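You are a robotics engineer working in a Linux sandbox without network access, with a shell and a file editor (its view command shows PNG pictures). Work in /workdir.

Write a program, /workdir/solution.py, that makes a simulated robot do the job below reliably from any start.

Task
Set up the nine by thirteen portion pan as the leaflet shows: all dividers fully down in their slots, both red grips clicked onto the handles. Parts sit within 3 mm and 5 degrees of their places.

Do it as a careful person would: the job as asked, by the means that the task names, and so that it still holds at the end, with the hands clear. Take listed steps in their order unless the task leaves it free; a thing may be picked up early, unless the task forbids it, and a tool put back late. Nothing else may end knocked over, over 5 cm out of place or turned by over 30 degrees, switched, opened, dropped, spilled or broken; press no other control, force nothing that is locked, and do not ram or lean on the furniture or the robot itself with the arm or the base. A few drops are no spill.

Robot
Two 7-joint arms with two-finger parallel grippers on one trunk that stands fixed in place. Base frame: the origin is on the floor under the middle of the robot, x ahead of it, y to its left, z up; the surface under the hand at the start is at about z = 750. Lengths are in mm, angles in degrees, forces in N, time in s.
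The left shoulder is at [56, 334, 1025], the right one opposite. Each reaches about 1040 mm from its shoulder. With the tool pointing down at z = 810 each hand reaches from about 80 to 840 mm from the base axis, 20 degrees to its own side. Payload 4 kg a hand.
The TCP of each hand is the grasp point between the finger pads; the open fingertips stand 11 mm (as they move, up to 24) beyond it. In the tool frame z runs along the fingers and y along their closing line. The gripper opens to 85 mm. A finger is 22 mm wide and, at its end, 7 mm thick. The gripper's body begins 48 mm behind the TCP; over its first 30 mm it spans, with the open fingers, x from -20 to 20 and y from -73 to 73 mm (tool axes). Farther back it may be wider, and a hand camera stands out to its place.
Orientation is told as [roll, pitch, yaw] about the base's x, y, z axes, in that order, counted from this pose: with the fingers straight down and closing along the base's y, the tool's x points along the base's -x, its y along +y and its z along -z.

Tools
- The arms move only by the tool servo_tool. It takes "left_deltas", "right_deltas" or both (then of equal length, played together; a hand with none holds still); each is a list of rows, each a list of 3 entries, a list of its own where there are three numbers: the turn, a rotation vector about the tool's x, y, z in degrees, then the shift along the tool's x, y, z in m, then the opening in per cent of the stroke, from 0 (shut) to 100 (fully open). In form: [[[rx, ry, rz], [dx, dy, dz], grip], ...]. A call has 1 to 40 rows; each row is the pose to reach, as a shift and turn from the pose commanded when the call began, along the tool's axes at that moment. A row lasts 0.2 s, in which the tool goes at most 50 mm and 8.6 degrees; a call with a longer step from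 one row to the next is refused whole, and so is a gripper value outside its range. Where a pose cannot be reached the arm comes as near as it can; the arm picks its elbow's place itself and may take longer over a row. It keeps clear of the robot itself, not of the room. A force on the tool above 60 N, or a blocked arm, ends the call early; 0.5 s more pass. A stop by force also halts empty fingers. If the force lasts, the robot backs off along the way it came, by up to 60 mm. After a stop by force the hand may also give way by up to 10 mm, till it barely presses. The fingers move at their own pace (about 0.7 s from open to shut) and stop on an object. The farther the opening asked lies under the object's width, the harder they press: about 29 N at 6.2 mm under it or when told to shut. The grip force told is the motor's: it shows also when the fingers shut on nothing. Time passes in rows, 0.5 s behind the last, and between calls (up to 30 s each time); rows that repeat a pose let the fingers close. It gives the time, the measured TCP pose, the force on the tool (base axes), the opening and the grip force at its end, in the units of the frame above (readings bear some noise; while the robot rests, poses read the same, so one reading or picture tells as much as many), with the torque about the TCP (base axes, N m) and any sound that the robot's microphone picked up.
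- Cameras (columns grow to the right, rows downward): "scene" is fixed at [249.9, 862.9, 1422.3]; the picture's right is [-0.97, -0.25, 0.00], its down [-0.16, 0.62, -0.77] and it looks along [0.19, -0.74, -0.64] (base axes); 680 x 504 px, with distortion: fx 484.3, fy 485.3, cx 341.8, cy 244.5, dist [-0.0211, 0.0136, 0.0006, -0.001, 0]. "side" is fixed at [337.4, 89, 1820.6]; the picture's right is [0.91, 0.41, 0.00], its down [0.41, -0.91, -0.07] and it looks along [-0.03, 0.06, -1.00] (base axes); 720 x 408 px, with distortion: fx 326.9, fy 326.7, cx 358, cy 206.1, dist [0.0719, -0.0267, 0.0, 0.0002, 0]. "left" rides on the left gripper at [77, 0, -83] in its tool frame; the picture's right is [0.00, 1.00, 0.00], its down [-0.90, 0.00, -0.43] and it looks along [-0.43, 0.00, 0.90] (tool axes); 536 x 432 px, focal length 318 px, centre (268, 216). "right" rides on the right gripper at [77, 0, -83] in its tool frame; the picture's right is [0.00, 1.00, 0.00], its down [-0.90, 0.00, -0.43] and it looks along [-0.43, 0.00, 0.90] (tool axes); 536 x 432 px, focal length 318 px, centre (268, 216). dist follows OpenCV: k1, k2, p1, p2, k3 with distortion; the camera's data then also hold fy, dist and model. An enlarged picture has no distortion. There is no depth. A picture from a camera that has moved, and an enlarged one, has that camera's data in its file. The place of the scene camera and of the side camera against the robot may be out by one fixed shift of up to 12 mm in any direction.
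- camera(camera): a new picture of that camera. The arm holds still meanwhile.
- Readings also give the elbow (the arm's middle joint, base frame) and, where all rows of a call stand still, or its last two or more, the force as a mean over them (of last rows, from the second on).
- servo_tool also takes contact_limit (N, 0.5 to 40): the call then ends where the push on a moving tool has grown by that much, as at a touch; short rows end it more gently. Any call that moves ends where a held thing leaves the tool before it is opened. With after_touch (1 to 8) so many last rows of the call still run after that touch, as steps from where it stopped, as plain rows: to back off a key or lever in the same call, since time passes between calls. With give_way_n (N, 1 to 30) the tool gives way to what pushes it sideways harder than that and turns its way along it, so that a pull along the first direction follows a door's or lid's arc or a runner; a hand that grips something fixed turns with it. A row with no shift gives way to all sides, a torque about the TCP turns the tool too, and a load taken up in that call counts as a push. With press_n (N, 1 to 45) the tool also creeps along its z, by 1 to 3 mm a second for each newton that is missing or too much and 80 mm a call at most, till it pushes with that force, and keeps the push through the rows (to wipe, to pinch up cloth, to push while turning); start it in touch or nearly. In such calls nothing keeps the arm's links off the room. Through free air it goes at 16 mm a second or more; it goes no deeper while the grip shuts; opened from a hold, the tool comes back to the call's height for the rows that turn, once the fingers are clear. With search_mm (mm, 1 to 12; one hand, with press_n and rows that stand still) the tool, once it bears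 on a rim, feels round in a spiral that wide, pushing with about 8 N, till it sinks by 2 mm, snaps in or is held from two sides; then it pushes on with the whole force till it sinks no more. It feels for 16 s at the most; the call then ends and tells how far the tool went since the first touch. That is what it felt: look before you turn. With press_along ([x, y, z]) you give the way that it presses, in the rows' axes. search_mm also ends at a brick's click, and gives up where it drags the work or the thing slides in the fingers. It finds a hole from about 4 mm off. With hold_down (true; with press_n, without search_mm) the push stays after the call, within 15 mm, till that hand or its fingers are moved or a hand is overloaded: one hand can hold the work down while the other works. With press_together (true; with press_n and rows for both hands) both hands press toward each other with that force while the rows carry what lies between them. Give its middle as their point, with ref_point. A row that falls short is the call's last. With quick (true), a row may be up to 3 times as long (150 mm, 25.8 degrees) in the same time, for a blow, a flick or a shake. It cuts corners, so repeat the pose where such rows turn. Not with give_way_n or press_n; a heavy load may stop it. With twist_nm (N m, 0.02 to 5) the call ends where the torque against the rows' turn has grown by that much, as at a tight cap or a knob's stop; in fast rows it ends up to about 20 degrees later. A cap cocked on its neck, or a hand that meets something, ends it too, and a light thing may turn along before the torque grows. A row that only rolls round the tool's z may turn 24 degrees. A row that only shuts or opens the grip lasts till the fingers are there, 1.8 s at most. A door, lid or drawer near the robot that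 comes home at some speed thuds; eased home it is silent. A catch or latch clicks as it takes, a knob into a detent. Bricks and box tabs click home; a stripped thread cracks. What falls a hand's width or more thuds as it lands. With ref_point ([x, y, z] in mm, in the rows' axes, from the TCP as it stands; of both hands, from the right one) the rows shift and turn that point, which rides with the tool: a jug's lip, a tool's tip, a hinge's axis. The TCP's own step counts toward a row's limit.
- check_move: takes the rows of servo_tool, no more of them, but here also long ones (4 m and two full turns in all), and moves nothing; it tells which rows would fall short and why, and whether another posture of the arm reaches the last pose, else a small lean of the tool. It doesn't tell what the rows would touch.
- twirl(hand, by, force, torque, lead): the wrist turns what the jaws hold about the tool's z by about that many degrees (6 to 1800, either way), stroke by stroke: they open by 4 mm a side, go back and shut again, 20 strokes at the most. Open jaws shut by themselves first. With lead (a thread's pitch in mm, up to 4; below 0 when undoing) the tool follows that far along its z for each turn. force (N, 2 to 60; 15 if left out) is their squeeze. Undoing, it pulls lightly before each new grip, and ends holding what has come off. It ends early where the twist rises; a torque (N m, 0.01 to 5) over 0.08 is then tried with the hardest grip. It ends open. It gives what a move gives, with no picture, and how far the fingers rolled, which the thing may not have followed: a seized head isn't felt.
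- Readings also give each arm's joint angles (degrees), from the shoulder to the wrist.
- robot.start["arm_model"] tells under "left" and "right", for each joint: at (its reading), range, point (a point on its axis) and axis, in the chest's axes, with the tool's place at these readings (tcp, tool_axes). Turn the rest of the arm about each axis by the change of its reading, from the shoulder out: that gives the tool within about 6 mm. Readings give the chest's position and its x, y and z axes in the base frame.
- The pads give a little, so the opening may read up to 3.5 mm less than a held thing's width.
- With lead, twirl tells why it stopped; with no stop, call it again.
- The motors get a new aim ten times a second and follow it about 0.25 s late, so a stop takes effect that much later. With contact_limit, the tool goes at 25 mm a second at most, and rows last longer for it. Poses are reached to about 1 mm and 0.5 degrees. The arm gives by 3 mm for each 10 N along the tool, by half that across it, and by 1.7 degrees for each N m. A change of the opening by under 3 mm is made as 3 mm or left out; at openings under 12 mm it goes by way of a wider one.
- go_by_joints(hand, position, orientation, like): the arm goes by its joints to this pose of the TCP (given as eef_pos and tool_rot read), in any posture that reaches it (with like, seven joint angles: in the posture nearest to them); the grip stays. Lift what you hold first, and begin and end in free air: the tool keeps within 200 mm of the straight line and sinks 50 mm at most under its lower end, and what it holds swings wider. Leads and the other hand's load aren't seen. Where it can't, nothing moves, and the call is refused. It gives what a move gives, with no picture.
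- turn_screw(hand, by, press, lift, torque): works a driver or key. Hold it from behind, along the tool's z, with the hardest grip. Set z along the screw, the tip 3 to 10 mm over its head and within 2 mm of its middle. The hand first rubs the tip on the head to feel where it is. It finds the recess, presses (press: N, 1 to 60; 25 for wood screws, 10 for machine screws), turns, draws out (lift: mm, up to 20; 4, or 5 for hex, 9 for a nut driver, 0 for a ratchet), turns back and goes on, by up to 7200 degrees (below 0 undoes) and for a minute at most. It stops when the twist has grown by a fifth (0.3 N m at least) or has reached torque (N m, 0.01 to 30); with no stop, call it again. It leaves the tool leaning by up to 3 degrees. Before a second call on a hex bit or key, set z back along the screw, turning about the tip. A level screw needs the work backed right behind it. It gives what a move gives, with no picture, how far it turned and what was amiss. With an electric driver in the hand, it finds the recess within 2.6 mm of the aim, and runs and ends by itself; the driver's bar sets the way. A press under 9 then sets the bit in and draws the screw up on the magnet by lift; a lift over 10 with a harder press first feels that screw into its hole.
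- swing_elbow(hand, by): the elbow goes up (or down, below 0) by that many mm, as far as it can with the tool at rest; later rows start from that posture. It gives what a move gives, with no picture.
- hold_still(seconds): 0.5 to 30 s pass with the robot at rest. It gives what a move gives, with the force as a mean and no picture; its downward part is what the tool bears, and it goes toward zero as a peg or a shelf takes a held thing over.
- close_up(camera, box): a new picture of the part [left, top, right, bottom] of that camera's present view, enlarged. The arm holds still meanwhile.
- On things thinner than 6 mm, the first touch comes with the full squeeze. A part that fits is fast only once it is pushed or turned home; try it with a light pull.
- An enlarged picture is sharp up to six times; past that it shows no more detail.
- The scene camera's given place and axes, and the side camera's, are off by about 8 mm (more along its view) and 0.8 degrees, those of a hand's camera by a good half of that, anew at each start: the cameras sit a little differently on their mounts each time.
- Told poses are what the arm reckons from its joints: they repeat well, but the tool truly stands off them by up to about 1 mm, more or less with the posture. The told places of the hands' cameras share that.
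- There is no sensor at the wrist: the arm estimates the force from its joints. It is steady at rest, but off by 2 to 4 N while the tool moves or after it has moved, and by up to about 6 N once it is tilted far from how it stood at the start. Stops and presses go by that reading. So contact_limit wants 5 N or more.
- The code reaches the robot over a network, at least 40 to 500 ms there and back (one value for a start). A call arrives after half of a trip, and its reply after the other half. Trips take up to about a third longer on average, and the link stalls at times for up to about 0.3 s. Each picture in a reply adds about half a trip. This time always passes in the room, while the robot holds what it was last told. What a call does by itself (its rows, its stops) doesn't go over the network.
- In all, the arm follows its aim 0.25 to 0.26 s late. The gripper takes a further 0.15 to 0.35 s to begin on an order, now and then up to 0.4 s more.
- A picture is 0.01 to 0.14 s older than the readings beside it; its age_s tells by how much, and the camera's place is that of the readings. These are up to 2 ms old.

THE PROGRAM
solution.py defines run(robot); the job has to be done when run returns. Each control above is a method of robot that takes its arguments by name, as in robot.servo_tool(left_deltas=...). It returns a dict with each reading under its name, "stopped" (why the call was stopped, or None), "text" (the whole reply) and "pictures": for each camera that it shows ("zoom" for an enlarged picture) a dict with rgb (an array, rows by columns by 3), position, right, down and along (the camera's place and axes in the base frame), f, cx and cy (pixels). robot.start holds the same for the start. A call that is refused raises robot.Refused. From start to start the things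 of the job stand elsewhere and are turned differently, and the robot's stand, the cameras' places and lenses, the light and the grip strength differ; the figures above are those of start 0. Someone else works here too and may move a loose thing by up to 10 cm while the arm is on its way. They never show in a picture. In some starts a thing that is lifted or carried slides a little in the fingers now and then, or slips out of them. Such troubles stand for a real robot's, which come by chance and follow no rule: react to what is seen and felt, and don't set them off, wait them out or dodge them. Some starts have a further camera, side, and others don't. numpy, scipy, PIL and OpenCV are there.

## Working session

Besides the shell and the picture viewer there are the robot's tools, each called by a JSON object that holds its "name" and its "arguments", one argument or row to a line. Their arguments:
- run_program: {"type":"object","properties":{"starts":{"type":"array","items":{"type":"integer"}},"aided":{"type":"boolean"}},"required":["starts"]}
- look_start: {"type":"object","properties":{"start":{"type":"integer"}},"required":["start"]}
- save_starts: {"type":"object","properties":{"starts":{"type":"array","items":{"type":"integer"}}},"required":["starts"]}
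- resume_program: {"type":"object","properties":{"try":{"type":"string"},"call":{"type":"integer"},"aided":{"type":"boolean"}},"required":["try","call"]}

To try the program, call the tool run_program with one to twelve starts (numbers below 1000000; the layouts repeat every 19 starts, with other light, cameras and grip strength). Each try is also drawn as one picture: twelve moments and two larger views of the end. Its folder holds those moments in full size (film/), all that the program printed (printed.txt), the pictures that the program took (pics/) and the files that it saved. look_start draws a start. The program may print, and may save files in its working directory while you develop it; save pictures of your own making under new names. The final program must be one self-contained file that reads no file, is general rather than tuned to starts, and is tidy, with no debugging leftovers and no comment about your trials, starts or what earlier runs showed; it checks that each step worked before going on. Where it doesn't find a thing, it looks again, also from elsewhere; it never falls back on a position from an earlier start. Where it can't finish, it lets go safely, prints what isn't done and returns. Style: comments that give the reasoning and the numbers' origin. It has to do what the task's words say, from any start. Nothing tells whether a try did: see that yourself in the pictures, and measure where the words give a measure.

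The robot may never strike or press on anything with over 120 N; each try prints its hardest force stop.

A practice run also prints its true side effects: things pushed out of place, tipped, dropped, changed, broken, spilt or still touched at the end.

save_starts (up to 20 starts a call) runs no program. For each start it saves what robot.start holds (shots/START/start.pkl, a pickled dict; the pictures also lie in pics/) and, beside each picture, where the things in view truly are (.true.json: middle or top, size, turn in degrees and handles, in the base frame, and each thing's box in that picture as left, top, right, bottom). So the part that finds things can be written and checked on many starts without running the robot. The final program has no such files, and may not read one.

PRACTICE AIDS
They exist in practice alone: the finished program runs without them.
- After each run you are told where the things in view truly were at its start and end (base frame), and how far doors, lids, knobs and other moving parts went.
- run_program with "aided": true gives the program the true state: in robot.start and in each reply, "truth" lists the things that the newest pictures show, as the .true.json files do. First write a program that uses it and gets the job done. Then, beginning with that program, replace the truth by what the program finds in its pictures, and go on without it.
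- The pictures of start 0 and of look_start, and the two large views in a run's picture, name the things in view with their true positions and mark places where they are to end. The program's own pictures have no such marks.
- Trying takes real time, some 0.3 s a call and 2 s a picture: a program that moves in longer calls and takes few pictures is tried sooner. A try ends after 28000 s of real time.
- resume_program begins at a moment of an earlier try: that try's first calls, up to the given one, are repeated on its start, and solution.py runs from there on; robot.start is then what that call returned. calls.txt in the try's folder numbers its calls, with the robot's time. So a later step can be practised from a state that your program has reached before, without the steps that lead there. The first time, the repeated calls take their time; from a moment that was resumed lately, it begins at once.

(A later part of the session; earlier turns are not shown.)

```bash
cd /workdir; cat src/b_motion.py src/c_view.py
```

```text
# ---------------------------------------------------------------- the arms

WRIST_BACK = 310.0                # from the TCP back to the wrist's middle (arm_model)
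UPPER_ARM, FOREARM = 421.0, 314.0
SPAN = (275.0, 705.0)             # shoulder to wrist that the elbow's range allows with ease
CARRY_Z = RACK_TOP + 25           # a load passes over all the parts, even if it sags in the fingers
TRAVEL_Z = RACK_TOP + 90          # empty fingers also pass over a part that lies askew
# Balls that enclose hand and wrist: x, y, z in the tool's frame, and radius.
HAND_BALLS = np.array([[0, 32, -5, 28], [0, -32, -5, 28], [0, 48, -65, 32], [0, -48, -65, 32], [77, 0, -95, 32],
                       [0, 0, -120, 62], [0, 0, -180, 70], [0, 0, -245, 55], [0, 0, -310, 55]], float)
HAND_CORNERS = np.concatenate(gripper_pieces(20))


def backed(T, by):
    """The tool's pose, drawn back along its fingers."""
    return T @ frame([0, 0, -by])


class Link:
    """Makes the calls and keeps the newest readings, which both hands share."""

    def __init__(self, robot):
        self.robot, self.reply = robot, robot.start
        self.clicks = 0

    def __call__(self, control, **arguments):
        try:
            reply = getattr(self.robot, control)(**arguments)
        except self.robot.Refused as refusal:
            raise Trouble(f"{control} was refused: {refusal}")
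        if "left_eef_pos" in reply:
            self.reply = reply
        self.clicks += any("heard" in line and ("snap" in line or "click" in line)
                           for line in reply["text"].splitlines())
        return reply


class Hand:
    def __init__(self, link, name):
        self.link, self.name = link, name
        self.side = 1 if name == "left" else -1
        self.shoulder = np.array([60.0, 330.0 * self.side, 1025.0])
        # Beside the work, before the hand's own shoulder, out of the other arm's way.
        self.home = frame([450, 450 * self.side, 1060], pointing(180))
        self.other = None
        self.offset = np.zeros(3)     # brings this arm's told places into line with the other's
        self.lens = np.zeros(7)       # the camera's mounting error, see View
        self.aim = self.pose          # the commanded pose, from which the rows count
        self.opening = STROKE         # the commanded opening
        self.load = None              # the kind of part in the fingers,
        self.hold = None              # how they hold it,
        self.held = None              # and its pose in the tool's frame

    def reading(self, name):
        return self.link.reply[f"{self.name}_{name}"]

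    @property
    def pose(self):
        R = Rotation.from_euler("xyz", self.reading("tool_rot"), degrees=True).as_matrix()
        return frame(self.reading("eef_pos") + self.offset, R @ TOOL_DOWN)

    @property
    def width(self):
        return self.reading("grip_width")

    # ---- reach; these take one pose or an array of poses

    def to_wrist(self, T):
        return T[..., :3, 3] - WRIST_BACK * T[..., :3, 2] - self.shoulder

    def to_elbow(self, T):
        """From the shoulder to the elbow, with the elbow up."""
        reach = self.to_wrist(T)
        size = norm(reach)[..., None]
        along = np.minimum((UPPER_ARM ** 2 - FOREARM ** 2 + size ** 2) / (2 * size), UPPER_ARM)
        square = unit(np.cross(np.cross(reach, UP), reach))
        return along * unit(reach) + np.sqrt(UPPER_ARM ** 2 - along ** 2) * square

    def roll(self, T):
        """About the last joint's angle; its range is +-175."""
        x, z = T[..., :3, 0], T[..., :3, 2]
        upright = x + x[..., 2:] / np.maximum(1 - z[..., 2:], 1e-3) * (z - UP)  # x, once z is swung straight down
        return wrap(180 + self.side * (bearing(self.to_wrist(T)) - bearing(-upright)))

    def strain(self, T):
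        """By how much (mm or degrees) the pose is out of easy reach; 0 if it is not."""
        reach, z = self.to_wrist(T), T[..., :3, 2]
        bend = np.degrees(np.arccos(np.clip((unit(reach - self.to_elbow(T)) * z).sum(-1), -1, 1)))
        return np.max([0 * bend, SPAN[0] - norm(reach), norm(reach) - SPAN[1], bend - 108,
                       np.abs(self.roll(T)) - 150 + 0.4 * tilt(z)], 0)

    def balls(self, T=None):
        """Balls that enclose arm and load as they stand, or as they would at T."""
        pose = self.pose if T is None else T
        elbow = np.array(self.reading("elbow")) if T is None else self.shoulder + self.to_elbow(T)
        arm = np.r_[np.linspace(self.shoulder, elbow, 7), np.linspace(elbow, self.shoulder + self.to_wrist(pose), 6)]
        load = put(pose @ self.held, np.linspace(-X, X, 9) * self.load.half) if self.load else np.zeros((0, 3))
        return (np.r_[put(pose, HAND_BALLS[:, :3]), arm, load],
                np.r_[HAND_BALLS[:, 3], np.full(len(arm), 55), np.full(len(load), 25)])

    def room(self, poses, other_at=None):
        """The least distance from the other arm over these poses."""
        theirs, their_radii = self.other.balls(other_at)
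        return min((norm(mine[:, None] - theirs) - radii[:, None] - their_radii).min()
                   for mine, radii in map(self.balls, poses))

    # ---- moves

    def row(self, T):
        step = inv(self.aim) @ T
        return [turn_vector(step[:3, :3]).tolist(), (step[:3, 3] / 1000).tolist(),
                float(np.clip(self.opening / STROKE * 100, 0, 100))]

    def can_reach(self, way):
        rows = [self.row(T) for T in way[::-1][::len(way) // 30 + 1][::-1]]
        return "fall short" not in self.link("check_move", **{self.name + "_deltas": rows})["text"]

    def move(self, *goals, opening=None, step=40, swing=8, rest=0, **options):
        """Goes through the goals in straight lines. False if it was stopped or fell short."""
        if opening is not None:
            self.opening = opening
        way = path([self.aim, *(goals or [self.aim])], step, swing)
        way += way[-1:] * rest
        for first in range(0, len(way), 40):
            part = way[first:first + 40]
            reply = self.link("servo_tool", **{self.name + "_deltas": [self.row(T) for T in part]}, **options)
            distance, angle = gap(part[-1], self.pose)
            # A hand that pushes gives way by 0.3 mm a newton without having fallen short.
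            there = not reply["stopped"] and distance < 3 + 0.35 * norm(self.reading("wrist_force")) and angle < 2.5
            self.aim = part[-1] if there and "press_n" not in options else self.pose
            self.check_load()
            self.other.check_load()
            if not there and "press_n" not in options:
                return False
        return True

    def check_load(self):
        gone = f"({self.name} hand): the held thing left" in self.link.reply["text"]
        if self.load and (gone or self.width < 0.4 * self.hold.width):
            name, self.load = self.load.name, None
            raise Dropped(f"a {name} slipped out of the {self.name} hand", self)

    def go(self, *goals, **options):
        """A move through free air, which has to arrive; a quick one may need a moment more."""
        if not self.move(*goals, **options):
            lagging = not self.link.reply["stopped"] and gap(goals[-1], self.pose)[0] < 40
            if not (lagging and self.move(goals[-1], step=10, swing=3, rest=2)):
                raise Trouble(f"the {self.name} hand did not get to {np.round(goals[-1][:3, 3])}")

    def raised(self, T):
        """T, lifted till hand and load are clear of all that stands on the board."""
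        corners = np.r_[HAND_CORNERS, put(self.held, self.load.corners)] if self.load else HAND_CORNERS
        return shifted(T, UP * max(0, (CARRY_Z if self.load else TRAVEL_Z) - put(T, corners)[:, 2].min()))

    def way_to(self, goal):
        """Up, across and down to the goal, with the wrist's roll inside its range."""
        stops = [self.raised(self.aim), self.raised(goal)]
        rolls = self.roll(np.array(stops[:1] + path(stops, 60, 20)))
        if np.abs(np.diff(rolls)).max() > 180:
            # The short way round crosses the joint's stop: go through the middle of its range.
            middle = (stops[0][:3, 3] + stops[1][:3, 3]) / 2
            ahead = bearing(middle - self.shoulder) + 180
            stops[1:1] = [frame(middle, pointing(ahead - self.side * 0.4 * roll)) for roll in rolls[[0, -1]]]
        way = [self.raised(T) for T in stops[:1] + path(stops, 29, 5.9)] + [goal]
        return [T for T, before in zip(way, [self.aim] + way) if max(gap(T, before)) > 0.01] or [goal]

    def travel(self, goal, **options):
        if self.wound and not self.load:
            self.park()
        way = self.way_to(goal)
        # The robot doesn't keep one arm off the other.
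        if self.room(way) < min(20, self.room([self.aim]) - 5):
            if self.other.load or self.other.parked:
                raise Trouble(f"the other arm is in the way of the {self.name} one")
            self.other.park()
        self.go(*way, **options)

    @property
    def wound(self):
        """Close to the shoulder the first and third joints wind against each other, towards their stops."""
        q = self.reading("joint angles")
        return q[1] < 0 or abs(q[0]) > 100 or abs(q[2]) > 85 or abs(q[4]) > 110

    @property
    def parked(self):
        return gap(self.aim, self.home)[0] < 5

    def park(self):
        if not self.parked:
            way = self.way_to(self.home)
            if self.room(way) < min(20, self.room([self.aim]) - 5):
                # Draw back along the fingers and outwards before turning.
                self.move(self.raised(shifted(backed(self.aim, 40), Y * self.side * 100)))
                way = self.way_to(self.home)
            if self.move(*way) and not self.wound:
                return
        if self.wound or not self.parked:
            self.unwind()

    def unwind(self):
        """Home by the joints, into the plain elbow-up posture for which strain() holds."""
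        like = [-bearing(self.to_wrist(self.home)) * self.side, 15, 0, 90, 0, 75, self.roll(self.home)]
        self.link("go_by_joints", hand=self.name, position=(self.home[:3, 3] - self.offset).tolist(),
                  orientation=[0, 0, 180], like=[float(q) for q in like])
        self.aim = self.home if gap(self.home, self.pose)[0] < 3 else self.pose

    # ---- pictures

    def picture(self):
        return View(self.link("camera", camera=self.name)["pictures"][self.name], self)

    def close_up(self, points):
        """An enlarged picture of these points."""
        local = put(inv(self.pose @ CAMERA), points)
        pixels = PICTURE / 2 + FOCAL * local[:, :2] / np.maximum(local[:, 2:], 1)
        shape = PICTURE / PICTURE[1]
        half = np.clip((np.ptp(pixels, axis=0) / shape).max(), PICTURE[1] / 5, PICTURE[1]) / 2 * shape
        middle = np.clip((pixels.max(0) + pixels.min(0)) / 2, half, PICTURE - half)
        box = [int(v) for v in np.r_[middle - half, middle + half]]
        return View(self.link("close_up", camera=self.name, box=box)["pictures"]["zoom"], self)


def path(stops, step, swing):
    """Poses along straight lines through the stops, at most step mm and swing degrees apart."""
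    poses = []
    for start, goal in zip(stops, stops[1:]):
        distance, angle = gap(start, goal)
        count = int(max(1, np.ceil(distance / step), np.ceil(angle / swing)))
        by = turn_vector(start[:3, :3].T @ goal[:3, :3])
        poses += [frame(start[:3, 3] + (goal[:3, 3] - start[:3, 3]) * k / count,
                        start[:3, :3] @ turn(by * k / count)) for k in range(1, count + 1)]
    return poses


def eye_pose(position, yaw, lean=0):
    """Tool pose with the camera at the position, looking lean degrees from straight down."""
    R = pointing(yaw, CAMERA_LEAN - lean)
    return frame(position - R @ CAMERA[:3, 3], R)

# ---------------------------------------------------------------- pictures

class View:
    """A hand camera's picture, with the camera's place.

    hand.lens corrects the told camera: a shift and a turn in its own axes, and
    the focal length in per cent.
    """

    def __init__(self, picture, hand):
        self.hand = hand
        self.rgb = picture["rgb"].astype(np.float32)
        axes = np.array([picture["right"], picture["down"], picture["along"]]).T
        self.told = frame(picture["position"], Rotation.from_matrix(axes).as_matrix())
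        self.f = picture["f"]
        self.centre = np.array([picture["cx"], picture["cy"]]) - 0.5  # pixel middles are whole numbers here
        self.size = np.array(self.rgb.shape[1::-1])
        self.warmth = self.rgb[..., 0] - self.rgb[..., 2]  # wood is warm, pan and steel are not
        # Edge strengths are taken on the root of the brightness, which evens out the grain.
        root = cv2.GaussianBlur(np.sqrt(self.rgb + 4), (0, 0), 0.8)
        self.slopes = np.dstack([cv2.Sobel(root, -1, 1, 0, scale=1 / 8), cv2.Sobel(root, -1, 0, 1, scale=1 / 8)])
        self.open = np.ones(self.rgb.shape[:2], np.uint8)
        self.hide(hand, 6)

    def cover(self, corners):
        """Takes what a convex thing with these corners covers out of the picture."""
        local = put(inv(self.camera()), corners)
        if local[:, 2].max() > 5:
            pixels = self.centre + self.f * local[:, :2] / np.maximum(local[:, 2:], 5)
            hull = cv2.convexHull(np.clip(pixels, -2e4, 2e4).astype(np.int32))
            cv2.fillConvexPoly(self.open, hull, 0)
            cv2.polylines(self.open, [hull], True, 0, 7)
        return self

    def hide(self, hand, count=None):
        for piece in gripper_pieces(hand.width)[:count]:
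            self.cover(put(hand.pose, piece))
        return self

    def without(self, corners):
        view = copy.copy(self)
        view.open = self.open.copy()
        return view.cover(corners)

    def camera(self, lens=None):
        return nudged(shifted(self.told, self.hand.offset), self.hand.lens if lens is None else lens)

    @property
    def eye(self):
        return self.camera()[:3, 3]

    def focal(self, lens=None):
        return self.f * (1 + (self.hand.lens if lens is None else lens)[6] / 100)

    def pixels(self, points, lens=None):
        local = put(inv(self.camera(lens)), points)
        return self.centre + self.focal(lens) * local[..., :2] / np.maximum(local[..., 2:], 1)

    def rays(self, pixels):
        flat = (np.asarray(pixels) - self.centre) / self.focal()
        return unit(np.concatenate([flat, np.ones_like(flat[..., :1])], -1) @ self.camera()[:3, :3].T)

    def on_level(self, pixels, z):
        rays = self.rays(pixels)
        return self.eye + rays * ((z - self.eye[2]) / np.minimum(rays[..., 2:], -1e-3))

    def shows(self, pixels):
        inside = ((pixels > 2) & (pixels < self.size - 3)).all(-1)
        u, v = np.moveaxis(np.clip(pixels + 0.5, 0, self.size - 1).astype(int), -1, 0)
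        return inside & (self.open[v, u] > 0)

    def normals(self, points, tangents):
        """The pixels of points on edges, and unit vectors across these edges in the picture."""
        pixels = self.pixels(points)
        along = unit(self.pixels(points + tangents) - pixels)
        return pixels, np.stack([along[..., 1], -along[..., 0]], -1)

    def from_above(self, image, origin, shape, scale, z):
        """The image redrawn as a map of the level z (rows along x), and where that map is valid."""
        grid = np.stack(np.meshgrid(np.arange(shape[0]), np.arange(shape[1]), [0], indexing="ij"), -1)[:, :, 0]
        pixels = self.pixels(grid * scale + [origin[0], origin[1], z])
        return sample(image, pixels), self.shows(pixels)


def sample(image, pixels):
    """The image's values at any array of pixel places, interpolated."""
    flat = pixels.reshape(-1, 2).astype(np.float32)
    rows = np.concatenate([flat, np.zeros((-len(flat) % 1024, 2), np.float32)]).reshape(-1, 1024, 2)
    values = cv2.remap(image, rows, None, cv2.INTER_LINEAR, borderMode=cv2.BORDER_REPLICATE)
    return values.reshape(-1, *image.shape[2:])[:len(flat)].reshape(*pixels.shape[:-1], *image.shape[2:])


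def peaks(profiles, offsets):
    """Place and height of each row's maximum; the height is 0 where that lies at the row's end."""
    rows, best = np.arange(len(profiles)), profiles.argmax(1)
    k = np.clip(best, 1, len(offsets) - 2)
    a, b, c = profiles[rows, k - 1], profiles[rows, k], profiles[rows, k + 1]
    place = offsets[k] + (offsets[1] - offsets[0]) * np.clip(0.5 * (a - c) / np.minimum(a - 2 * b + c, -1e-9), -1, 1)
    return place, np.where(k == best, b, 0)


# ---------------------------------------------------------------- the pan

def rim_samples():
    """Points on the rim's middle line and the outward direction at each, in the pan's frame."""
    points, outward = [], []
    for axis, side in itertools.product((0, 1), (-1, 1)):
        reach = RIM[1 - axis] - 14  # short of the rounded corners
        for along in np.linspace(-reach, reach, int(reach / 3)):
            outward.append(np.eye(3)[axis] * side)
            points.append(outward[-1] * RIM[axis] + np.eye(3)[1 - axis] * along + UP * (RIM_TOP - 1.5))
    return np.array(points), np.array(outward)


RIM_POINTS, RIM_OUTWARD = rim_samples()


class RimEdges:
    """Where a picture shows the step from the dark pan to the wood, near the rim of a guessed pose."""

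    def __init__(self, view, pan, reach):
        eye = put(inv(pan), view.eye)
        tangents = np.cross(UP, RIM_OUTWARD)
        # The rim is round, so its outline lies beside its middle line, square to the line of sight.
        aside = unit(np.cross(tangents, eye - RIM_POINTS))
        points = RIM_POINTS + 1.3 * aside
        pixels, normals = view.normals(put(pan, points), tangents @ pan[:3, :3].T)
        normals *= np.sign(((view.pixels(put(pan, points + aside)) - pixels) * normals).sum(1))[:, None]
        offsets = np.arange(-reach - 3, reach + 3.01, 0.5)
        along = np.stack([-normals[:, 1], normals[:, 0]], 1)[:, None, None] * np.arange(-2, 3)[:, None]
        places = pixels[:, None, None] + offsets[:, None, None] * normals[:, None, None] + along
        rise = ndimage.gaussian_filter1d(sample(view.warmth, places).mean(2), 1.5, axis=1, order=1) * 2
        place, height = peaks(rise[:, 6:-6], offsets[6:-6])
        # A wall that is seen from outside mirrors the wood and has no such step.
        expected = view.shows(pixels) & (((eye - RIM_POINTS) * RIM_OUTWARD).sum(1) < 25)
        found = expected & (height > 3)
        self.view, self.expected = view, expected.sum()
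        self.points, self.outward = points[found], RIM_OUTWARD[found]
        self.pixels, self.normals = (pixels + place[:, None] * normals)[found], normals[found]

    def misses(self, pan, lens=None):
        return ((self.view.pixels(put(pan, self.points), lens) - self.pixels) * self.normals).sum(1)


def slid(pose, d):
    """The pose moved by d = (x, y, yaw) in its own level."""
    return pose @ level([d[0], d[1], 0], d[2])


def solve(residuals, count):
    return least_squares(residuals, np.zeros(count), loss="soft_l1", f_scale=0.3, max_nfev=12).x


def fit_pan(view, guess, reach=8):
    """The pan's pose in this picture, or None if its rim is not near the guess."""
    pan = guess
    for span in (reach, 3, 2):
        edges = RimEdges(view, pan, span)
        if len(edges.points) < 20:
            return None
        # A side that is not in view leaves the guess as it is.
        pan = slid(pan, solve(lambda d: np.r_[edges.misses(slid(pan, d)), 0.15 * d], 3))
    good = np.abs(RimEdges(view, pan, 2).misses(pan)) < 0.7
    return pan if good.sum() > max(20, 0.4 * edges.expected) else None


def search_pan(view):
    """A rough pose of the pan: the rectangle of its size that is cool inside and warm all round."""
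    scale, origin, shape = 3.0, np.array([100.0, -600.0]), (290, 420)
    hue = view.warmth / (view.rgb[..., 0] + view.rgb[..., 2] + 20)
    warm, valid = view.from_above(np.clip(hue, 0.05, 0.25) / 0.2, origin, shape, scale, BOARD_Z + RIM_TOP)
    best = (0.0, None)
    for yaw in range(-60, 61, 2):
        sides = []
        for outward in (X, -X, Y, -Y):
            middle = RIM_POINTS[RIM_OUTWARD @ outward > 0][::2]
            steps = np.zeros(shape, np.float32)
            pad = 80
            padded, seen = np.pad(warm, pad), np.pad(valid, pad)
            for point in middle:
                (a, b), (c, d) = (np.rint((turn(UP * yaw) @ (point + outward * k))[:2] / scale).astype(int) + pad
                                  for k in (7, -5))
                outer, inner = np.s_[a:a + shape[0], b:b + shape[1]], np.s_[c:c + shape[0], d:d + shape[1]]
                steps += (padded[outer] - padded[inner]) * (seen[outer] & seen[inner])
            sides.append(steps / len(middle))
        score = np.sort(sides, 0)[1:3].mean(0) + np.mean(sides, 0)  # one side may be hidden
        if score.max() > best[0]:
            cell = np.unravel_index(score.argmax(), shape)
            best = (score.max(), level([*(origin + scale * np.array(cell)), BOARD_Z], yaw))
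    return best[1] if best[0] > 0.6 else None


def calibrate(hand, views, pan):
    """Fits the hand's lens to several views of the rim, and returns the pan's pose.

    The priors: the mount is off by some 5 mm and 0.5 degrees, and each single
    reading of the arm by some 0.3 mm and 0.06 degrees.
    """
    mount = 0.3 / np.array([3, 3, 8, 0.5, 0.5, 0.5, 0.3])
    reading = 0.3 / np.array([0.3, 0.3, 0.3, 0.06, 0.06, 0.06])
    own = np.zeros((len(views), 6))
    for reach in (16, 10, 5, 3, 3):
        edges = [RimEdges(view, pan, reach) for view in views]

        def residuals(d):
            lens, each = hand.lens + d[3:10], own + d[10:].reshape(-1, 6)
            misses = [e.misses(slid(pan, d), lens + np.r_[extra, 0]) for e, extra in zip(edges, each)]
            return np.concatenate(misses + [mount * lens, (reading * each).ravel()])

        d = solve(residuals, 10 + own.size)
        pan, hand.lens, own = slid(pan, d), hand.lens + d[3:10], own + d[10:].reshape(-1, 6)
    if any(fit_pan(view, pan, 3) is None for view in views):
        raise Trouble(f"the {hand.name} camera's views of the pan do not agree")
    return pan
```

```bash
cd /workdir; cat src/d_plates.py src/e_grips.py
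```

```text
# ---------------------------------------------------------------- the dividers
# The dividers mirror what is round them, so only their edges can be relied on.

def variants(pose, steps):
    """The pose, nudged by each row of steps."""
    moves = np.tile(np.eye(4), (len(steps), 1, 1))
    moves[:, :3, 3] = steps[:, :3]
    moves[:, :3, :3] = Rotation.from_rotvec(steps[:, 3:], degrees=True).as_matrix()
    return pose @ moves


def edge_strength(view, pixels, along):
    """0 to 1: how plainly an edge runs through each pixel in that direction; grain gives about 0.1."""
    slopes = sample(view.slopes, pixels)
    across = norm(slopes[..., :3] * along[..., 1:] - slopes[..., 3:] * along[..., :1])
    other = norm(slopes[..., :3] * along[..., :1] + slopes[..., 3:] * along[..., 1:])
    clear = np.maximum(across - other, 0)
    return clear / (clear + 0.3)


def outline_support(kind, poses, view, chosen):
    """For each pose and chosen point of the outline: the edge strength there, and its weight."""
    local = (inv(view.camera()) @ poses).astype(np.float32)
    R, t = local[:, :3, :3].transpose(0, 2, 1), local[:, None, :3, 3]
    outward = kind.outward[chosen].astype(np.float32)
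    points = kind.points[chosen].astype(np.float32) @ R + t
    tangents = np.cross(outward, Y).astype(np.float32) @ R
    to_face = -HALF_THICK * R[:, 1:2] * np.sign((R[:, 1:2] * t).sum(-1, keepdims=True))
    along = unit(tangents[..., :2] * points[..., 2:] - points[..., :2] * tangents[..., 2:])
    near, far = (np.float32(view.focal()) * p[..., :2] / np.maximum(p[..., 2:], 1) + view.centre.astype(np.float32)
                 for p in (points + to_face, points - to_face))
    # Where the 2 mm rim of the sheet faces the camera, it shows a second edge.
    rim_shows = ((outward @ R) * points).sum(-1) < 0
    strength = edge_strength(view, near, along)
    strength = np.where(rim_shows, (strength + edge_strength(view, far, along)) / 2, strength)
    return strength, view.shows(near)


def match(kind, poses, views, chosen=None):
    """How well the outline fits the views at each pose; the long and the cross edges count alike."""
    if chosen is None:
        return (match(kind, poses, views, kind.lengthwise) + match(kind, poses, views, ~kind.lengthwise)) / 2
    scores = []
    for first in range(0, len(poses), 2000):
        found = [outline_support(kind, poses[first:first + 2000], view, chosen) for view in views]
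        total = sum((strength * seen).sum(1) for strength, seen in found)
        count = sum(seen.sum(1) for _, seen in found)
        scores.append(total / np.maximum(count, 0.4 * len(kind.points[chosen]) * len(views)))
    return np.concatenate(scores)


def refine(kind, pose, views, spread, rounds=10, count=120):
    """Climbs to the best match near the pose; spread is the first step size in its six freedoms."""
    random = np.random.default_rng(0)
    middle, cloud = np.zeros(6), random.normal(size=(count, 6)) * spread
    for _ in range(rounds):
        steps = middle + cloud
        steps[0] = middle
        # Of equal matches, the one nearer to the given pose wins.
        scores = match(kind, variants(pose, steps), views) - 0.002 * ((steps / np.maximum(spread, 1e-6)) ** 2).sum(1)
        best = steps[np.argsort(-scores)[:count // 8]]
        cloud = random.normal(size=(count, len(best))) @ (best - middle) / np.sqrt(len(best))
        middle = best.mean(0)
    pose = nudged(pose, middle)
    return pose, match(kind, pose[None], views)[0]


def polish(kind, pose, views, doubt, chosen=slice(None)):
    """Fits the outline to the edges within two pixels; doubt is how far the pose may be off."""
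    points, outward, d = kind.points[chosen], kind.outward[chosen], np.zeros(6)
    offsets = span(-2.5, 2.5, 0.25)
    for _ in range(3):
        at, edges = nudged(pose, d), []
        for view in views:
            eye = put(inv(at), view.eye)
            face, rim_shows = Y * HALF_THICK * np.sign(eye[1]), ((eye - points) * outward).sum(1) > 0
            local = np.r_[points + face, points[rim_shows] - face]
            tangents = np.cross(np.r_[outward, outward[rim_shows]], Y)
            pixels, normals = view.normals(put(at, local), tangents @ at[:3, :3].T)
            slopes = sample(view.slopes, pixels[:, None] + offsets[:, None] * normals[:, None])
            across = norm(slopes[..., :3] * normals[:, None, :1] + slopes[..., 3:] * normals[:, None, 1:])
            place, height = peaks(across * np.exp(-offsets ** 2 / 12), offsets)
            weight = view.shows(pixels) * np.clip(height - 0.15, 0, 0.6) / 0.6
            edges.append((view, local, pixels + place[:, None] * normals, normals, weight))

        def residuals(step):
            moved = nudged(pose, d + step)
            return np.concatenate([((view.pixels(put(moved, local)) - pixels) * normals).sum(1) * weight
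                                   for view, local, pixels, normals, weight in edges] + [0.6 * (d + step) / doubt])

        d = d + least_squares(residuals, np.zeros(6), loss="cauchy", f_scale=0.5, max_nfev=8).x
    return nudged(pose, d)


def leaders(steps, scores, apart, count):
    """Indices of the best steps that differ from each other by more than apart."""
    chosen = []
    for k in np.argsort(-scores)[:4000]:
        if all((np.abs(steps[k] - steps[j]) > apart).any() for j in chosen):
            chosen.append(k)
            if len(chosen) == count:
                break
    return chosen


def fit_in_plane(kind, guess, views, slide=8, sink=10, pivot=6):
    """A divider whose plane is known, as in the fingers or in a slot: its pose and the match."""
    swing = np.degrees(0.8 / kind.half)  # moves the ends by less than a pixel
    steps = grid([0], [0], span(-sink, sink, 0.7), [0], span(-pivot, pivot, swing), [0])
    scores = match(kind, variants(guess, steps), views, kind.lengthwise)
    tries, chosen = [], slice(None) if slide else kind.lengthwise
    for k in leaders(steps, scores, [1, 1, 2, 1, 3 * swing, 1], 6):
        poses = variants(nudged(guess, steps[k]), grid(span(-slide, slide, 0.5), *[[0]] * 5))
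        totals = match(kind, poses, views, None if slide else chosen)
        tries.append((totals.max(), poses[totals.argmax()]))
    tries.sort(key=lambda item: -item[0])
    fits = np.array([polish(kind, pose, views, np.array([2, 0.5, 2, 0.3, 1, 0.05]), chosen) for _, pose in tries[:3]])
    scores = match(kind, fits, views, None if slide else chosen)
    return fits[scores.argmax()], scores.max()


def standing(view, kind, pan):
    """Poses of the dividers of this kind that stand upright outside the pan, nearest to it first.

    From above, their top edges mirror the ceiling: thin lines that are much bluer than the wood.
    """
    size = 620
    origin = view.on_level(view.centre, RACK_TOP)[:2] - size / 2
    cool = cv2.GaussianBlur(view.rgb[..., 2] - 0.5 * view.rgb[..., 0], (0, 0), 0.6)  # about 0 on wood
    ridge = cv2.morphologyEx(cool, cv2.MORPH_TOPHAT, np.ones((7, 7), np.uint8))
    lines, valid = view.from_above(np.clip(ridge / 16 - 0.3, 0, 1), origin, (size, size), 1.0, RACK_TOP)
    lines *= valid
    outline = put(pan, np.array([[1, 1, 0], [1, -1, 0], [-1, -1, 0], [-1, 1, 0]]) * [RIM[0] + 8, RIM[1] + 8, 0])
    cv2.fillConvexPoly(lines, np.rint(outline[:, 1::-1] - origin[::-1]).astype(np.int32), 0)
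    end, found = int(kind.half) - 2, []
    for yaw in span(-40, 40, 0.8):
        turned = cv2.warpAffine(lines, cv2.getRotationMatrix2D((size / 2, size / 2), -yaw, 1), (size, size))
        # The line has to be there all along, and to stop at both ends.
        whole, piece = cv2.blur(turned, (3, 2 * end + 1)), cv2.blur(turned, (3, 21))
        ends = [np.roll(piece, s * (end - 10), 0) - np.roll(piece, s * (end + 11), 0) for s in (-1, 1)]
        score = np.minimum(np.minimum(*ends), whole) * 0.5 + (sum(ends) + 2 * whole) / 8
        best = score.max(0)
        for column in np.flatnonzero((best > 0.62) & (best == ndimage.maximum_filter1d(best, 15))):
            place = turn(UP * yaw) @ [score[:, column].argmax() - size / 2, column - size / 2, 0]
            found.append((best[column], level(place + [*(origin + size / 2), RACK_TOP - HALF_HEIGHT], yaw)))
    poses = []
    for _, pose in sorted(found, key=lambda item: -item[0]):
        if all(abs(put(inv(other), pose[:3, 3])[1]) > 12 for other in poses):
            poses.append(pose)
    return sorted(poses, key=lambda pose: abs(put(inv(pose), pan[:3, 3])[1]))



# ---------------------------------------------------------------- the red grips

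def is_red(rgb):
    """Green over red is under 0.33 on a grip, and over 0.55 on wood and floor."""
    return rgb[..., 1:].max(-1) < 0.46 * rgb[..., 0] - 3


@functools.lru_cache(8)
def red_patches(view):
    """Outlines (pixels) of the red patches, each set onto the steepest change of colour."""
    rgb = cv2.GaussianBlur(view.rgb, (0, 0), 0.8)
    redness = np.sqrt(rgb[..., 0] + 4) - np.sqrt(rgb[..., 1] + 4)
    red = cv2.morphologyEx(is_red(rgb).astype(np.uint8), cv2.MORPH_OPEN, np.ones((3, 3), np.uint8))
    patches, offsets = [], span(-3.5, 3.5, 0.5)
    for outline in cv2.findContours(red, cv2.RETR_EXTERNAL, cv2.CHAIN_APPROX_NONE)[0]:
        if len(outline) > 30:
            pixels = outline[:, 0].astype(float)
            outward = unit(np.roll(pixels, 3, 0) - np.roll(pixels, -3, 0))[:, ::-1] * [1, -1]
            profiles = sample(redness, pixels[:, None] + offsets[:, None] * outward[:, None])
            patches.append(pixels + peaks(-np.gradient(profiles, axis=1), offsets)[0][:, None] * outward)
    return patches


def red_places(view, pan):
    """Rough poses of the grip-sized red patches round the pan, the largest first."""
    found = []
    for outline in red_patches(view):
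        points = view.on_level(outline, BOARD_Z + 25)
        middle = points.mean(0)
        area = cv2.contourArea(points[:, :2].astype(np.float32))
        x, y, _ = put(inv(pan), middle)
        # The leaflet behind the pan has red drawings, and there are red things beyond the board.
        if 350 < area < 4500 and -330 < x < 150 and abs(y) < 470:
            along = np.linalg.svd(points - middle, full_matrices=False)[2][0]
            found.append((area, level([*middle[:2], BOARD_Z + GRIP.size[2]], bearing(along))))
    return [pose for _, pose in sorted(found, key=lambda item: -item[0])]


def outside(corners, pixels):
    """How far each pixel lies outside the convex hull of the corners; below 0 inside."""
    corners = corners[cv2.convexHull(corners.astype(np.float32), returnPoints=False)[:, 0]]
    normals = unit(np.roll(corners, -1, 0) - corners)[:, ::-1] * [1, -1]
    return (pixels @ normals.T - (corners * normals).sum(1)).max(1)


def outside_grip(view, pose, pixels):
    """How far (mm) each pixel lies outside the red of a grip at this pose; its channel may look red or black."""
    distance = np.min([outside(view.pixels(put(pose, piece)), pixels) for piece in GRIP_PIECES], 0)
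    eye = put(inv(pose), view.eye)
    for facing, corners in GRIP_MOUTHS:
        if (eye - corners[0]) @ facing > 5:
            distance = np.maximum(distance, -np.maximum(outside(view.pixels(put(pose, corners)), pixels), 0))
    return distance * norm(eye) / view.focal()


def grip_outline(view, guess, reach):
    """Outline pixels of the patches that come within reach (mm) of the guessed grip, except at the fingers."""
    patches = [pixels for pixels in red_patches(view) if np.median(outside_grip(view, guess, pixels)) < reach]
    pixels = np.concatenate(patches + [np.zeros((0, 2))])
    pixels = pixels[view.shows(pixels)]
    return pixels[::len(pixels) // 200 + 1]


def fit_grip(guess, views, doubt, reach=8):
    """The grip's pose from its red outline, and the share of that outline which it explains."""
    outlines = [(view, grip_outline(view, guess, reach)) for view in views]
    if sum(len(pixels) for _, pixels in outlines) < 40:
        return guess, 0

    def misses(d):
        return np.concatenate([outside_grip(view, nudged(guess, d), pixels) for view, pixels in outlines])

    def residuals(d):
        # An outline inside the grip's own may just be the edge of something in front of it.
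        miss = misses(d)
        return np.r_[np.where(miss > 0, miss, -np.log1p(np.abs(miss))), 0.5 * d / doubt]

    d = np.zeros(6)
    for loss, scale in (("soft_l1", 1.0), ("cauchy", 0.4)):
        d = least_squares(residuals, d, loss=loss, f_scale=scale, max_nfev=20).x
    return nudged(guess, d), np.exp(-(misses(d) / 0.8) ** 2).mean()


def channel_contrast(pose, views):
    """How plainly the views show the channel where this pose has it, on the grip's end faces."""
    mouth = grid([0], both(0, 1.6), (-7, -5.5, -4, -2.5))
    solid = np.r_[grid([0], both(0, 2, 4), (4.5, 6.5)), grid([0], both(6, 7.5), (-5, -2, 1))]
    total = 0
    for view, end in itertools.product(views, (-45 * X, 45 * X)):
        pixels = [view.pixels(put(pose, points + end)) for points in (mouth, solid)]
        facing = unit(put(inv(pose), view.eye) - end) @ unit(end)
        if facing > 0.25 and all(view.shows(part).all() for part in pixels):
            inner, outer = (np.sqrt(sample(cv2.blur(view.rgb, (3, 3)), part) + 4) for part in pixels)
            colour = np.median(outer, 0)
            total += facing * np.log((norm(inner - colour).mean() + 0.2) / (norm(outer - colour).mean() + 0.2))
    return total


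def seek_grip(views, near):
    """The pose of a grip that lies in any way near this point, and the share of the outline that it explains."""
    squares, sums, planes = np.eye(3) * 1e-3, near * 1e-3, [UP * 0.1]
    for view in views:
        pixels = grip_outline(view, frame(near), 30)
        if len(pixels) > 30:
            # Its middle lies on the ray through the patch's middle, its length in the plane of the patch's length.
            middle = pixels.mean(0)
            ray, aside = view.rays([middle, middle + 50 * np.linalg.svd(pixels - middle, full_matrices=False)[2][0]])
            square = np.eye(3) - np.outer(ray, ray)
            squares, sums = squares + square, sums + square @ view.eye
            planes.append(unit(np.cross(ray, aside)))
    along = np.linalg.svd(np.array(planes))[2][-1]
    across = unit(np.cross(UP + 0.01 * X, along))
    guess = frame(np.linalg.solve(squares, sums), np.array([along, across, np.cross(along, across)]).T)
    doubt = np.array([8, 8, 8, 20, 10, 10])
    rough = max((fit_grip(guess @ frame(R=turn(X * roll)), views, doubt, 15) for roll in range(0, 360, 45)),
                key=lambda fit: fit[1])[0]
    # Its section is nearly square, so it takes the channel to tell which side is up.
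    fits = [fit_grip(rough @ frame(R=turn(X * roll)), views, doubt) for roll in range(0, 360, 90)]
    print("rolls", [(round(pose[2, 2], 1), round(share, 2), round(channel_contrast(pose, views), 2)) for pose, share in fits])  # DEV
    return max(fits, key=lambda fit: fit[1] + channel_contrast(fit[0], views) + 0.5 * (fit[0][2, 2] > 0.8))
```

```bash
cd /workdir; cat src/f_plan.py src/dev.py src/x_force.py src/x_data.py off.py lg.sh
```

```text
# ---------------------------------------------------------------- where there is room

def block(pose, middle, half):
    """The corners of a box, given in the pose's frame."""
    return put(pose, grid(*[(-v, v) for v in half]) + middle)


def pan_blocks(pan):
    """Floor, walls and the pairs of ribs that make the slots."""
    blocks = [block(pan, [0, 0, PAN_FLOOR / 2], [*RIM, PAN_FLOOR / 2])]
    for s in (-1, 1):
        blocks += [block(pan, [s * RIM[0], 0, RIM_TOP / 2], [1.5, RIM[1], RIM_TOP / 2]),
                   block(pan, [0, s * RIM[1], RIM_TOP / 2], [RIM[0], 1.5, RIM_TOP / 2])]
        blocks += [block(pan, [x, s * (RIM[1] - 4.5), 23], [4.5, 3.5, 23]) for x in LONG_AT]
        blocks += [block(pan, [s * (RIM[0] - 4.5), y, 23], [3.5, 4.5, 23]) for y in SHORT_AT]
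    return blocks


def handle_blocks(pan):
    reach = (HANDLE_Y - RIM[1]) / 2
    return ([block(pan, [0, y, HANDLE_Z], [HANDLE_HALF + 3, 3, 3]) for y in both(HANDLE_Y)] +
            [block(pan, [x, y, HANDLE_Z], [3, reach, 3]) for x, y in grid(both(HANDLE_HALF), both(RIM[1] + reach))])


def rack_blocks(kind, last):
    """The rack's 8 mm base and its two rows of posts, from the pose of its outermost divider.

    last's y axis points along the rack, towards the pan.
    """
    half = (len(kind.slots) - 1) * kind.pitch / 2
    return [block(last, [0, half, -27], [95, half + 15, 4])] + [
        block(last, [x, k * kind.pitch, -20], [6, 7, 11]) for x in both(85) for k in range(len(kind.slots))]


class Ground:
    """How high things stand, on a 1 mm grid in the pan's frame."""

    CORNER, SHAPE = np.array([-450, -650]), (900, 1300)

    def __init__(self, pan, blocks, floor=BOARD_Z):
        self.pan = pan
        height = np.full(self.SHAPE, floor, np.float32)
        for corners in sorted(blocks, key=lambda corners: corners[:, 2].max()):
            cv2.fillConvexPoly(height, cv2.convexHull(self.cells(corners)[:, ::-1].copy()), corners[:, 2].max())
        # The leaflet leans back at 54 degrees, from 150 mm behind the pan's middle at the nearest.
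        leaflet = np.minimum(TABLE_Z + 1.37 * (np.arange(self.SHAPE[0]) + self.CORNER[0] - 150), TABLE_Z + 265)
        self.height = np.maximum(height, leaflet[:, None].astype(np.float32))
        self.tight, self.wide = (cv2.dilate(self.height, np.ones((size, size), np.uint8)) for size in (5, 13))

    def cells(self, points):
        cells = np.rint(put(inv(self.pan), points)[..., :2] - self.CORNER)
        return np.clip(cells, 0, np.array(self.SHAPE) - 1).astype(np.int32)

    def over(self, points, height=None):
        """How high the points are over what is under them."""
        cells = self.cells(points)
        return points[..., 2] - (self.height if height is None else height)[cells[..., 0], cells[..., 1]]

    def risk(self, poses, widths):
        """A cost for the gripper at these poses and openings: 0 with 6 mm to spare, inf with under 2."""
        points = np.concatenate([put(T, gripper_skin(round(width))) for T, width in zip(poses, widths)])
        points = points[points[:, 2] < TABLE_Z + 270]
        if self.over(points, self.tight).min() < 0:
            return np.inf
        return 12.0 * (self.over(points, self.wide).min() < 0)


def apart(first, first_width, second, second_width):
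    """The least distance between two grippers, as the second one comes in along its fingers."""
    skin = gripper_skin(round(second_width))
    points = np.concatenate([put(inv(first) @ backed(second, back), skin) for back in (0, 20, 45)])
    return gripper_tree(round(first_width)).query(points, distance_upper_bound=20)[0].min()


@functools.lru_cache(None)
def gripper_tree(width):
    return cKDTree(gripper_skin(width))


# ---------------------------------------------------------------- choosing a hold

HAND_OVER_COST = 100.0


def seat_costs(hand, kind, seat, ground, holds=None):
    """For each hold with which this hand can put the part in: a cost, and the seat (end for end or not)."""
    found = {}
    for hold, end in itertools.product(kind.holds if holds is None else holds, (seat, seat @ HALF_TURN)):
        tool = end @ hold.pose
        if hold.roll == 0 and tilt(tool[:3, 2]) < 31:
            strain = hand.strain(np.array([tool, shifted(tool, UP * 80)])).max()
            if strain < 15:
                cost = (5 * strain + 0.03 * abs(hand.roll(tool)) + 0.3 * abs(hold.lean) + 40 * (hold.along / kind.half) ** 2
                        + ground.risk([shifted(tool, UP * 1.5)], [hold.opening]))
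                if cost < np.inf:
                    found.setdefault(hold, []).append((cost, end))
    return found


def next_hold(tool, width, finals):
    """The cheapest of the final holds that leaves room for a gripper at tool (in the part's frame), and its cost."""
    along = (tool[:3, 3] + tool[:3, 2] * 15)[0]
    costs = {hold: min(cost for cost, _ in ways) + 25 - hold.depth for hold, ways in finals.items()}
    for hold in sorted(costs, key=costs.get):
        if abs(hold.along - along) > 32 and apart(tool, width + 14, hold.pose, hold.opening + 6) > 9:
            return hold, costs[hold]
    return None, HAND_OVER_COST


class Grasp:
    """A hold, taken skew by some degrees about the part's length; the part rights itself in the fingers."""

    def __init__(self, hand, hold, skew):
        self.hand, self.hold, self.skew = hand, hold, skew
        swing = frame(hold.middle) @ frame(R=turn(X * skew)) @ frame(-hold.middle)
        slant = abs(np.sin(np.radians(skew)))
        # A pinch has to reach down to the lower edge; other holds open wider instead.
        self.pose = backed(swing @ hold.pose, -HALF_HEIGHT * slant * hold.pinch)
        self.opening = hold.opening + hold.depth * slant * (not hold.pinch)


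def choose_grasp(hands, kind, part, seat, ground, tried=()):
    """The easiest way to take the part, counting what it then takes to put it in; None if there is none."""
    finals = {hand: seat_costs(hand, kind, seat, ground) for hand in (hands[0], hands[0].other)}
    giver = hands[0].other if hands[0].other.load else None
    spare = functools.lru_cache(None)(lambda hand, hold: next_hold(hold.pose, hold.width, finals[hand])[1])
    upright = wrap(-np.degrees(np.arctan2(part[2, 1], part[2, 2])), 90)  # the skew that sets a tool upright
    skews = both(0, 15, 30, 45) + ([upright] if abs(upright) > 2 else [])
    options = []
    for hand, skew in itertools.product(hands, skews):
        grasps = [Grasp(hand, hold, skew) for hold in kind.holds
                  if (not hold.pinch or abs(skew) < 31) and tilt((part @ hold.pose)[:3, 2]) < 125]
        tools = part @ np.array([grasp.pose for grasp in grasps])
        strains = np.max([hand.strain(T) for T in (tools, backed(tools, 60), frame(UP * 70) @ tools)], 0)
        for grasp, tool, strain, slant in zip(grasps, tools, strains, tilt(tools[:, :3, 2])):
            if strain < 15 and slant < (100 if giver else 65):
                hold = grasp.hold
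                cost = (5 * strain + 0.03 * abs(hand.roll(tool)) + 0.005 * slant ** 2 + 0.03 * skew ** 2
                        + (0.8 if hold.pinch else 0.1) * abs(hold.along) + 0.2 * abs(hold.lean) - hold.depth
                        + 0.03 * abs(tool[1, 3] - hand.shoulder[1])
                        + 25 * sum(gap(tool, before)[0] < 10 and gap(tool, before)[1] < 10 for before in tried))
                ways = [cost + 0.2 * gap(part, end)[1] for cost, end in finals[hand].get(hold, [])]
                options.append((cost + min(ways + [HAND_OVER_COST]), bool(ways), grasp, tool))
    best = (np.inf, None)
    for cost, final, grasp, tool in sorted(options, key=lambda option: option[0]):
        if cost > best[0]:
            break
        hand, hold = grasp.hand, grasp.hold
        # The tips of a shallow pinch are meant to touch down.
        low = backed(tool, 3) if hold.depth < 3 else tool
        cost += ground.risk([low, low, backed(tool, 25), backed(tool, 60)],
                            [hold.width] + [grasp.opening] * 3)
        if cost < best[0] and giver and apart(giver.pose, giver.width + 14, tool, grasp.opening) < 6:
            continue
        if cost < best[0] and not final:
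            cost += spare(hand.other, hold)
        best = min(best, (cost, grasp), key=lambda option: option[0])
    return best[1]


def meeting(giver, hold, ground):
    """The giver's pose, low over the pan, in which the other hand can take the part with this hold."""
    taker, options = giver.other, []
    for x, y, yaw, roll in grid((-80, -30, 0), (-50, 0, 50), span(0, 330, 30), span(0, 345, 15)):
        part = ground.pan @ level([x, y, 0], yaw) @ frame(R=turn(X * roll))
        giving, taking = part @ inv(giver.held), part @ hold.pose
        slants = tilt(np.array([giving[:3, 2], taking[:3, 2]]))
        if slants.max() < 95:
            corners = np.r_[put(part, giver.load.corners), put(giving, HAND_CORNERS), put(taking, HAND_CORNERS)]
            lift = frame(UP * (CARRY_Z + 10 - corners[:, 2].min()))
            giving, taking = lift @ giving, lift @ taking
            cost = (5 * (giver.strain(giving) + taker.strain(np.array([taking, backed(taking, 90)])).max())
                    + 0.005 * slants @ slants + 0.2 * abs(wrap(yaw, 180)) + 0.1 * abs(x) + 0.05 * gap(giving, giver.aim)[1]
                    + 0.05 * (abs(giver.roll(giving)) + abs(taker.roll(taking))))
            options.append((cost, giving, taking))
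    for cost, giving, taking in sorted(options, key=lambda option: option[0])[:40]:
        if (taker.room([backed(taking, 90)], giving) > 22 and ground.risk([giving, backed(taking, 90)], [60, 30]) == 0
                and giver.can_reach(giver.way_to(giving))):
            return giving, taking
    raise Trouble("the hands can't meet to pass the part")


def viewpoints(hand, target, distance, wishes, ground):
    """Tool poses from which the camera sees the target from about the wished directions, in a handy order."""
    # The target shows 10 degrees over the picture's middle, clear of the fingers.
    above, places = eye_pose(UP * distance, 0, 10), []
    theirs, radii = hand.other.balls()
    for slant, azimuth in [(0, 0)] + grid((15, 30, 42, 54), span(0, 340, 20)).tolist():
        swing = turn(turn(UP * azimuth) @ Y * slant)
        sight = target + np.outer(span(30, distance, 4), swing @ UP)
        hidden = ground.over(sight).min() < 0 or (norm(sight[:, None] - theirs[2:22]) - radii[2:22]).min() < 5
        poses = np.array([frame(target, swing @ turn(UP * spin)) @ above for spin in range(0, 360, 30)])
        leaning_back = (hand.to_elbow(poses)[:, :2] * unit(hand.to_wrist(poses)[:, :2])).sum(1) < 20
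        costs = (3 * hand.strain(poses) + 0.06 * np.abs(hand.roll(poses)) + 0.002 * tilt(poses[:, :3, 2]) ** 2
                 + 6 * leaning_back + 25 * hidden)
        for k in np.argsort(costs)[:5]:
            clear = ground.over(put(poses[k], HAND_CORNERS)).min() > 50
            if costs[k] < 60 and clear and (not hand.other.load or hand.room([poses[k]]) > 30):
                places.append((costs[k], swing @ UP, poses[k]))
                break
    chosen = []
    for wish in wishes:
        if places:
            _, direction, pose = min(places, key=lambda place: place[0] + np.degrees(norm(place[1] - unit(wish))))
            places = [place for place in places if np.degrees(norm(place[1] - direction)) > 18]
            chosen.append(pose)
    return min(itertools.permutations(chosen),
               key=lambda order: sum(gap(a, b)[1] for a, b in zip((hand.aim,) + order, order)))


# ======== development harness ========
import builtins, pickle, time, traceback
_LOG = open('log.txt', 'w')
def print(*a):
    builtins.print(*a, file=_LOG, flush=True)
np.set_printoptions(legacy="1.25", precision=1, suppress=True, linewidth=200)
class Spy:
    def __init__(s, robot):
        s.r = robot; s.start = robot.start; s.Refused = robot.Refused; s.n = 0; s.truth = robot.start.get('truth'); s.f = open('replies.pkl', 'wb'); s.hook = None
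        pickle.dump(robot.start, s.f)
    def __getattr__(s, name):
        def call(**kw):
            if s.hook: s.hook(s, name, kw)
            try: o = getattr(s.r, name)(**kw)
            except s.Refused as e:
                print('   REFUSED', name, e); pickle.dump(('refused', name, str(e)), s.f); raise
            s.n += 1
            keep = dict(o)
            if name not in ('camera', 'close_up'): keep['pictures'] = {}
            pickle.dump((s.n, name, kw, keep), s.f); s.f.flush()
            if o.get('truth') is not None and name in ('camera', 'close_up'): s.truth = o['truth']
            h = kw.get('hand') or kw.get('camera') or ('left' if 'left_deltas' in kw else 'right')
            extra = [l[:160] for l in o['text'].split('\n') if not l.startswith(('left', 'right', 'chest', 'time_s'))]
            if name in ('servo_tool', 'go_by_joints'):
                opt = {k: v for k, v in kw.items() if k in ('contact_limit', 'press_n', 'give_way_n')}
                print(f"   #{s.n} {o['time_s']:.0f}s {h[0]} {name[:2]}", np.array(o[h + '_eef_pos']), np.round(o[h + '_tool_rot']).astype(int), 'F', np.round(o[h + '_wrist_force']).astype(int), 'w', o[h + '_grip_width'], 'q', np.round(o[h + '_joint angles']).astype(int), opt or '', extra or '')
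            elif name == 'check_move': print(f"   #{s.n} check {h[0]}", extra)
            else: print(f"   #{s.n} {name} {h}", kw.get('box', ''), [l for l in extra if 'heard' in l] or '')
            return o
        return call
_run = run
SPY = None
def run(robot):
    global SPY
    SPY = Spy(robot); t = time.process_time()
    if 'dev_setup' in globals(): dev_setup(SPY)
    try: _run(SPY)
    except Exception: print(traceback.format_exc()); builtins.print(traceback.format_exc()[-600:])
    print('cpu', round(time.process_time() - t))


# dev: forced drops
DROP = dict(armed=False, left=0)
def freeze(v): return dict(rgb=v.rgb.astype(np.uint8),told=v.told,f=v.f,centre=v.centre,open=v.open,lens=v.hand.lens,offset=v.hand.offset,name=v.hand.name)
_init=Job.__init__
def init(self,robot):
    global JOB,RNG
    _init(self,robot); JOB=self; RNG=np.random.default_rng(int(robot.start['pictures']['left']['rgb'].sum())+SEED)
Job.__init__=init
def arm(kind):
    DROP.update(armed=True,left=float(RNG.uniform(*RANGE[kind.name])),kind=kind)
def hook(spy,name,kw):
    if name!='servo_tool' or not DROP['armed']: return
    h=JOB.left if 'left_deltas' in kw else JOB.right
    if h.load is not DROP['kind'] or h.other.load: return
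    rows=kw[h.name+'_deltas']; last=np.zeros(3)
    for k,r in enumerate(rows):
        DROP['left']-=np.linalg.norm(np.array(r[1])*1000-last); last=np.array(r[1])*1000
        if DROP['left']<0:
            new=[list(q) for q in rows[:k+2]]; new+=[list(new[-1]) for _ in range(3)]
            for q in new[k:]: q[2]=(h.hold.width+7)/.85
            new+=[[new[-1][0],new[-1][1],0.0] for _ in range(5)]
            kw[h.name+'_deltas']=new[:40]; kw.pop('contact_limit',None); DROP['armed']=False; print('FORCED DROP row',k,'of',len(rows)); return
def dev_setup(spy): spy.hook=hook
SEED=0
RANGE={'long divider':(20,330),'short divider':(20,330),'grip':(20,200)}
class Got(Exception): pass
NS=[0]
def seek_divider(kind, views, rough, known, ground):
    import pickle
    pickle.dump(dict(kind=kind.name,views=[freeze(v) for v in views],rough=rough,known=known,pan=ground.pan,height=ground.height,truth=SPY.truth),open(f'seek{NS[0]}.pkl','wb')); NS[0]+=1
    raise Got
def run(robot):
    job=Job(robot); job.survey(); n=int(RNG.integers(0,3))
    for kind,slots in ((LONG,LONG.slots[:n+1]),(SHORT,[SHORT.slots[0],SHORT.slots[2]])):
        for k,slot in enumerate(slots):
            if kind is SHORT or k==n: arm(kind)
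            try: job.fill(kind,slot)
            except Got: job.lost=None
    job.fill(GRIP,GRIP.slots[0]); job.fill(GRIP,GRIP.slots[1])
import glob,pickle,sys,time,os
from rp import *
for f in ['a_head','a_parts','b_motion','c_view','d_plates','e_grips','f_plan']:
    if os.path.exists(f'src/{f}.py'): exec(compile(open(f'src/{f}.py').read(),f,'exec'))
np.set_printoptions(legacy="1.25",precision=2,suppress=True,linewidth=200)
class FakeHand:
    def __init__(s,name): s.name=name; s.lens=np.zeros(7); s.offset=np.zeros(3); s.side=1 if name=='left' else -1
def oldview(f,hands):
    d=pickle.load(open(f,'rb')); h=hands[d['hand']]; h.pose=frame(d['p']+h.offset,d['R']); h.width=d['w']; v=View(d['pic'],h); v.truth=d['truth']; v.tool=h.pose; return v
def newview(rec,hands):
    name,pic,o=rec
    for n,h in hands.items():
        h.pose=frame(o[n+'_eef_pos']+h.offset,Rotation.from_euler('xyz',o[n+'_tool_rot'],degrees=True).as_matrix()@TOOL_DOWN); h.width=o[n+'_grip_width']
    v=View(pic,hands[name]); v.truth=o.get('truth'); v.tool=hands[name].pose; return v
def two(): return {n:FakeHand(n) for n in ('left','right')}
def xyy(T): return None if T is None else np.r_[T[:2,3],bearing(T[:3,0])]
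def canvas(v,k=2,gam=.7):
    im=(255*(v.rgb[...,::-1]/255)**gam).astype(np.uint8); im[v.open==0]=im[v.open==0]//2+np.array([0,40,0],np.uint8); return cv2.resize(im,None,fx=k,fy=k,interpolation=cv2.INTER_CUBIC)
def dots(im,px,k=2,col=(0,0,255),r=1):
    for p in px:
        if abs(p).max()<5000: cv2.circle(im,tuple(np.round(((p+.5)*k-.5)*16).astype(int)),int(r*16),col,-1,cv2.LINE_AA,4)
def six(A,B): D=inv(A)@B; return np.r_[D[:3,3],turn_vector(D[:3,:3])]
def thaw(z):
    h=FakeHand(z['name']); h.lens=z['lens']; h.offset=z['offset']; h.pose=z['told']@frame([0,0,-900]); h.width=85
    v=View(dict(rgb=z['rgb'],position=z['told'][:3,3],right=z['told'][:3,0],down=z['told'][:3,1],along=z['told'][:3,2],f=z['f'],cx=z['centre'][0]+.5,cy=z['centre'][1]+.5),h); v.open=z['open']; return v
#!/bin/bash
# lg.sh run pattern before after
grep -B${3:-6} -A${4:-2} -E "$2" runs/$1/log.txt | sed -E 's/the force on the tool changed by as much as.*/contact/; s/; the commanded pose is now.*//; s/ +/ /g; s/\[ /[/g; s/\{.contact_limit.: ([0-9]+)\}/cl\1/' | cut -c1-${5:-170}
```

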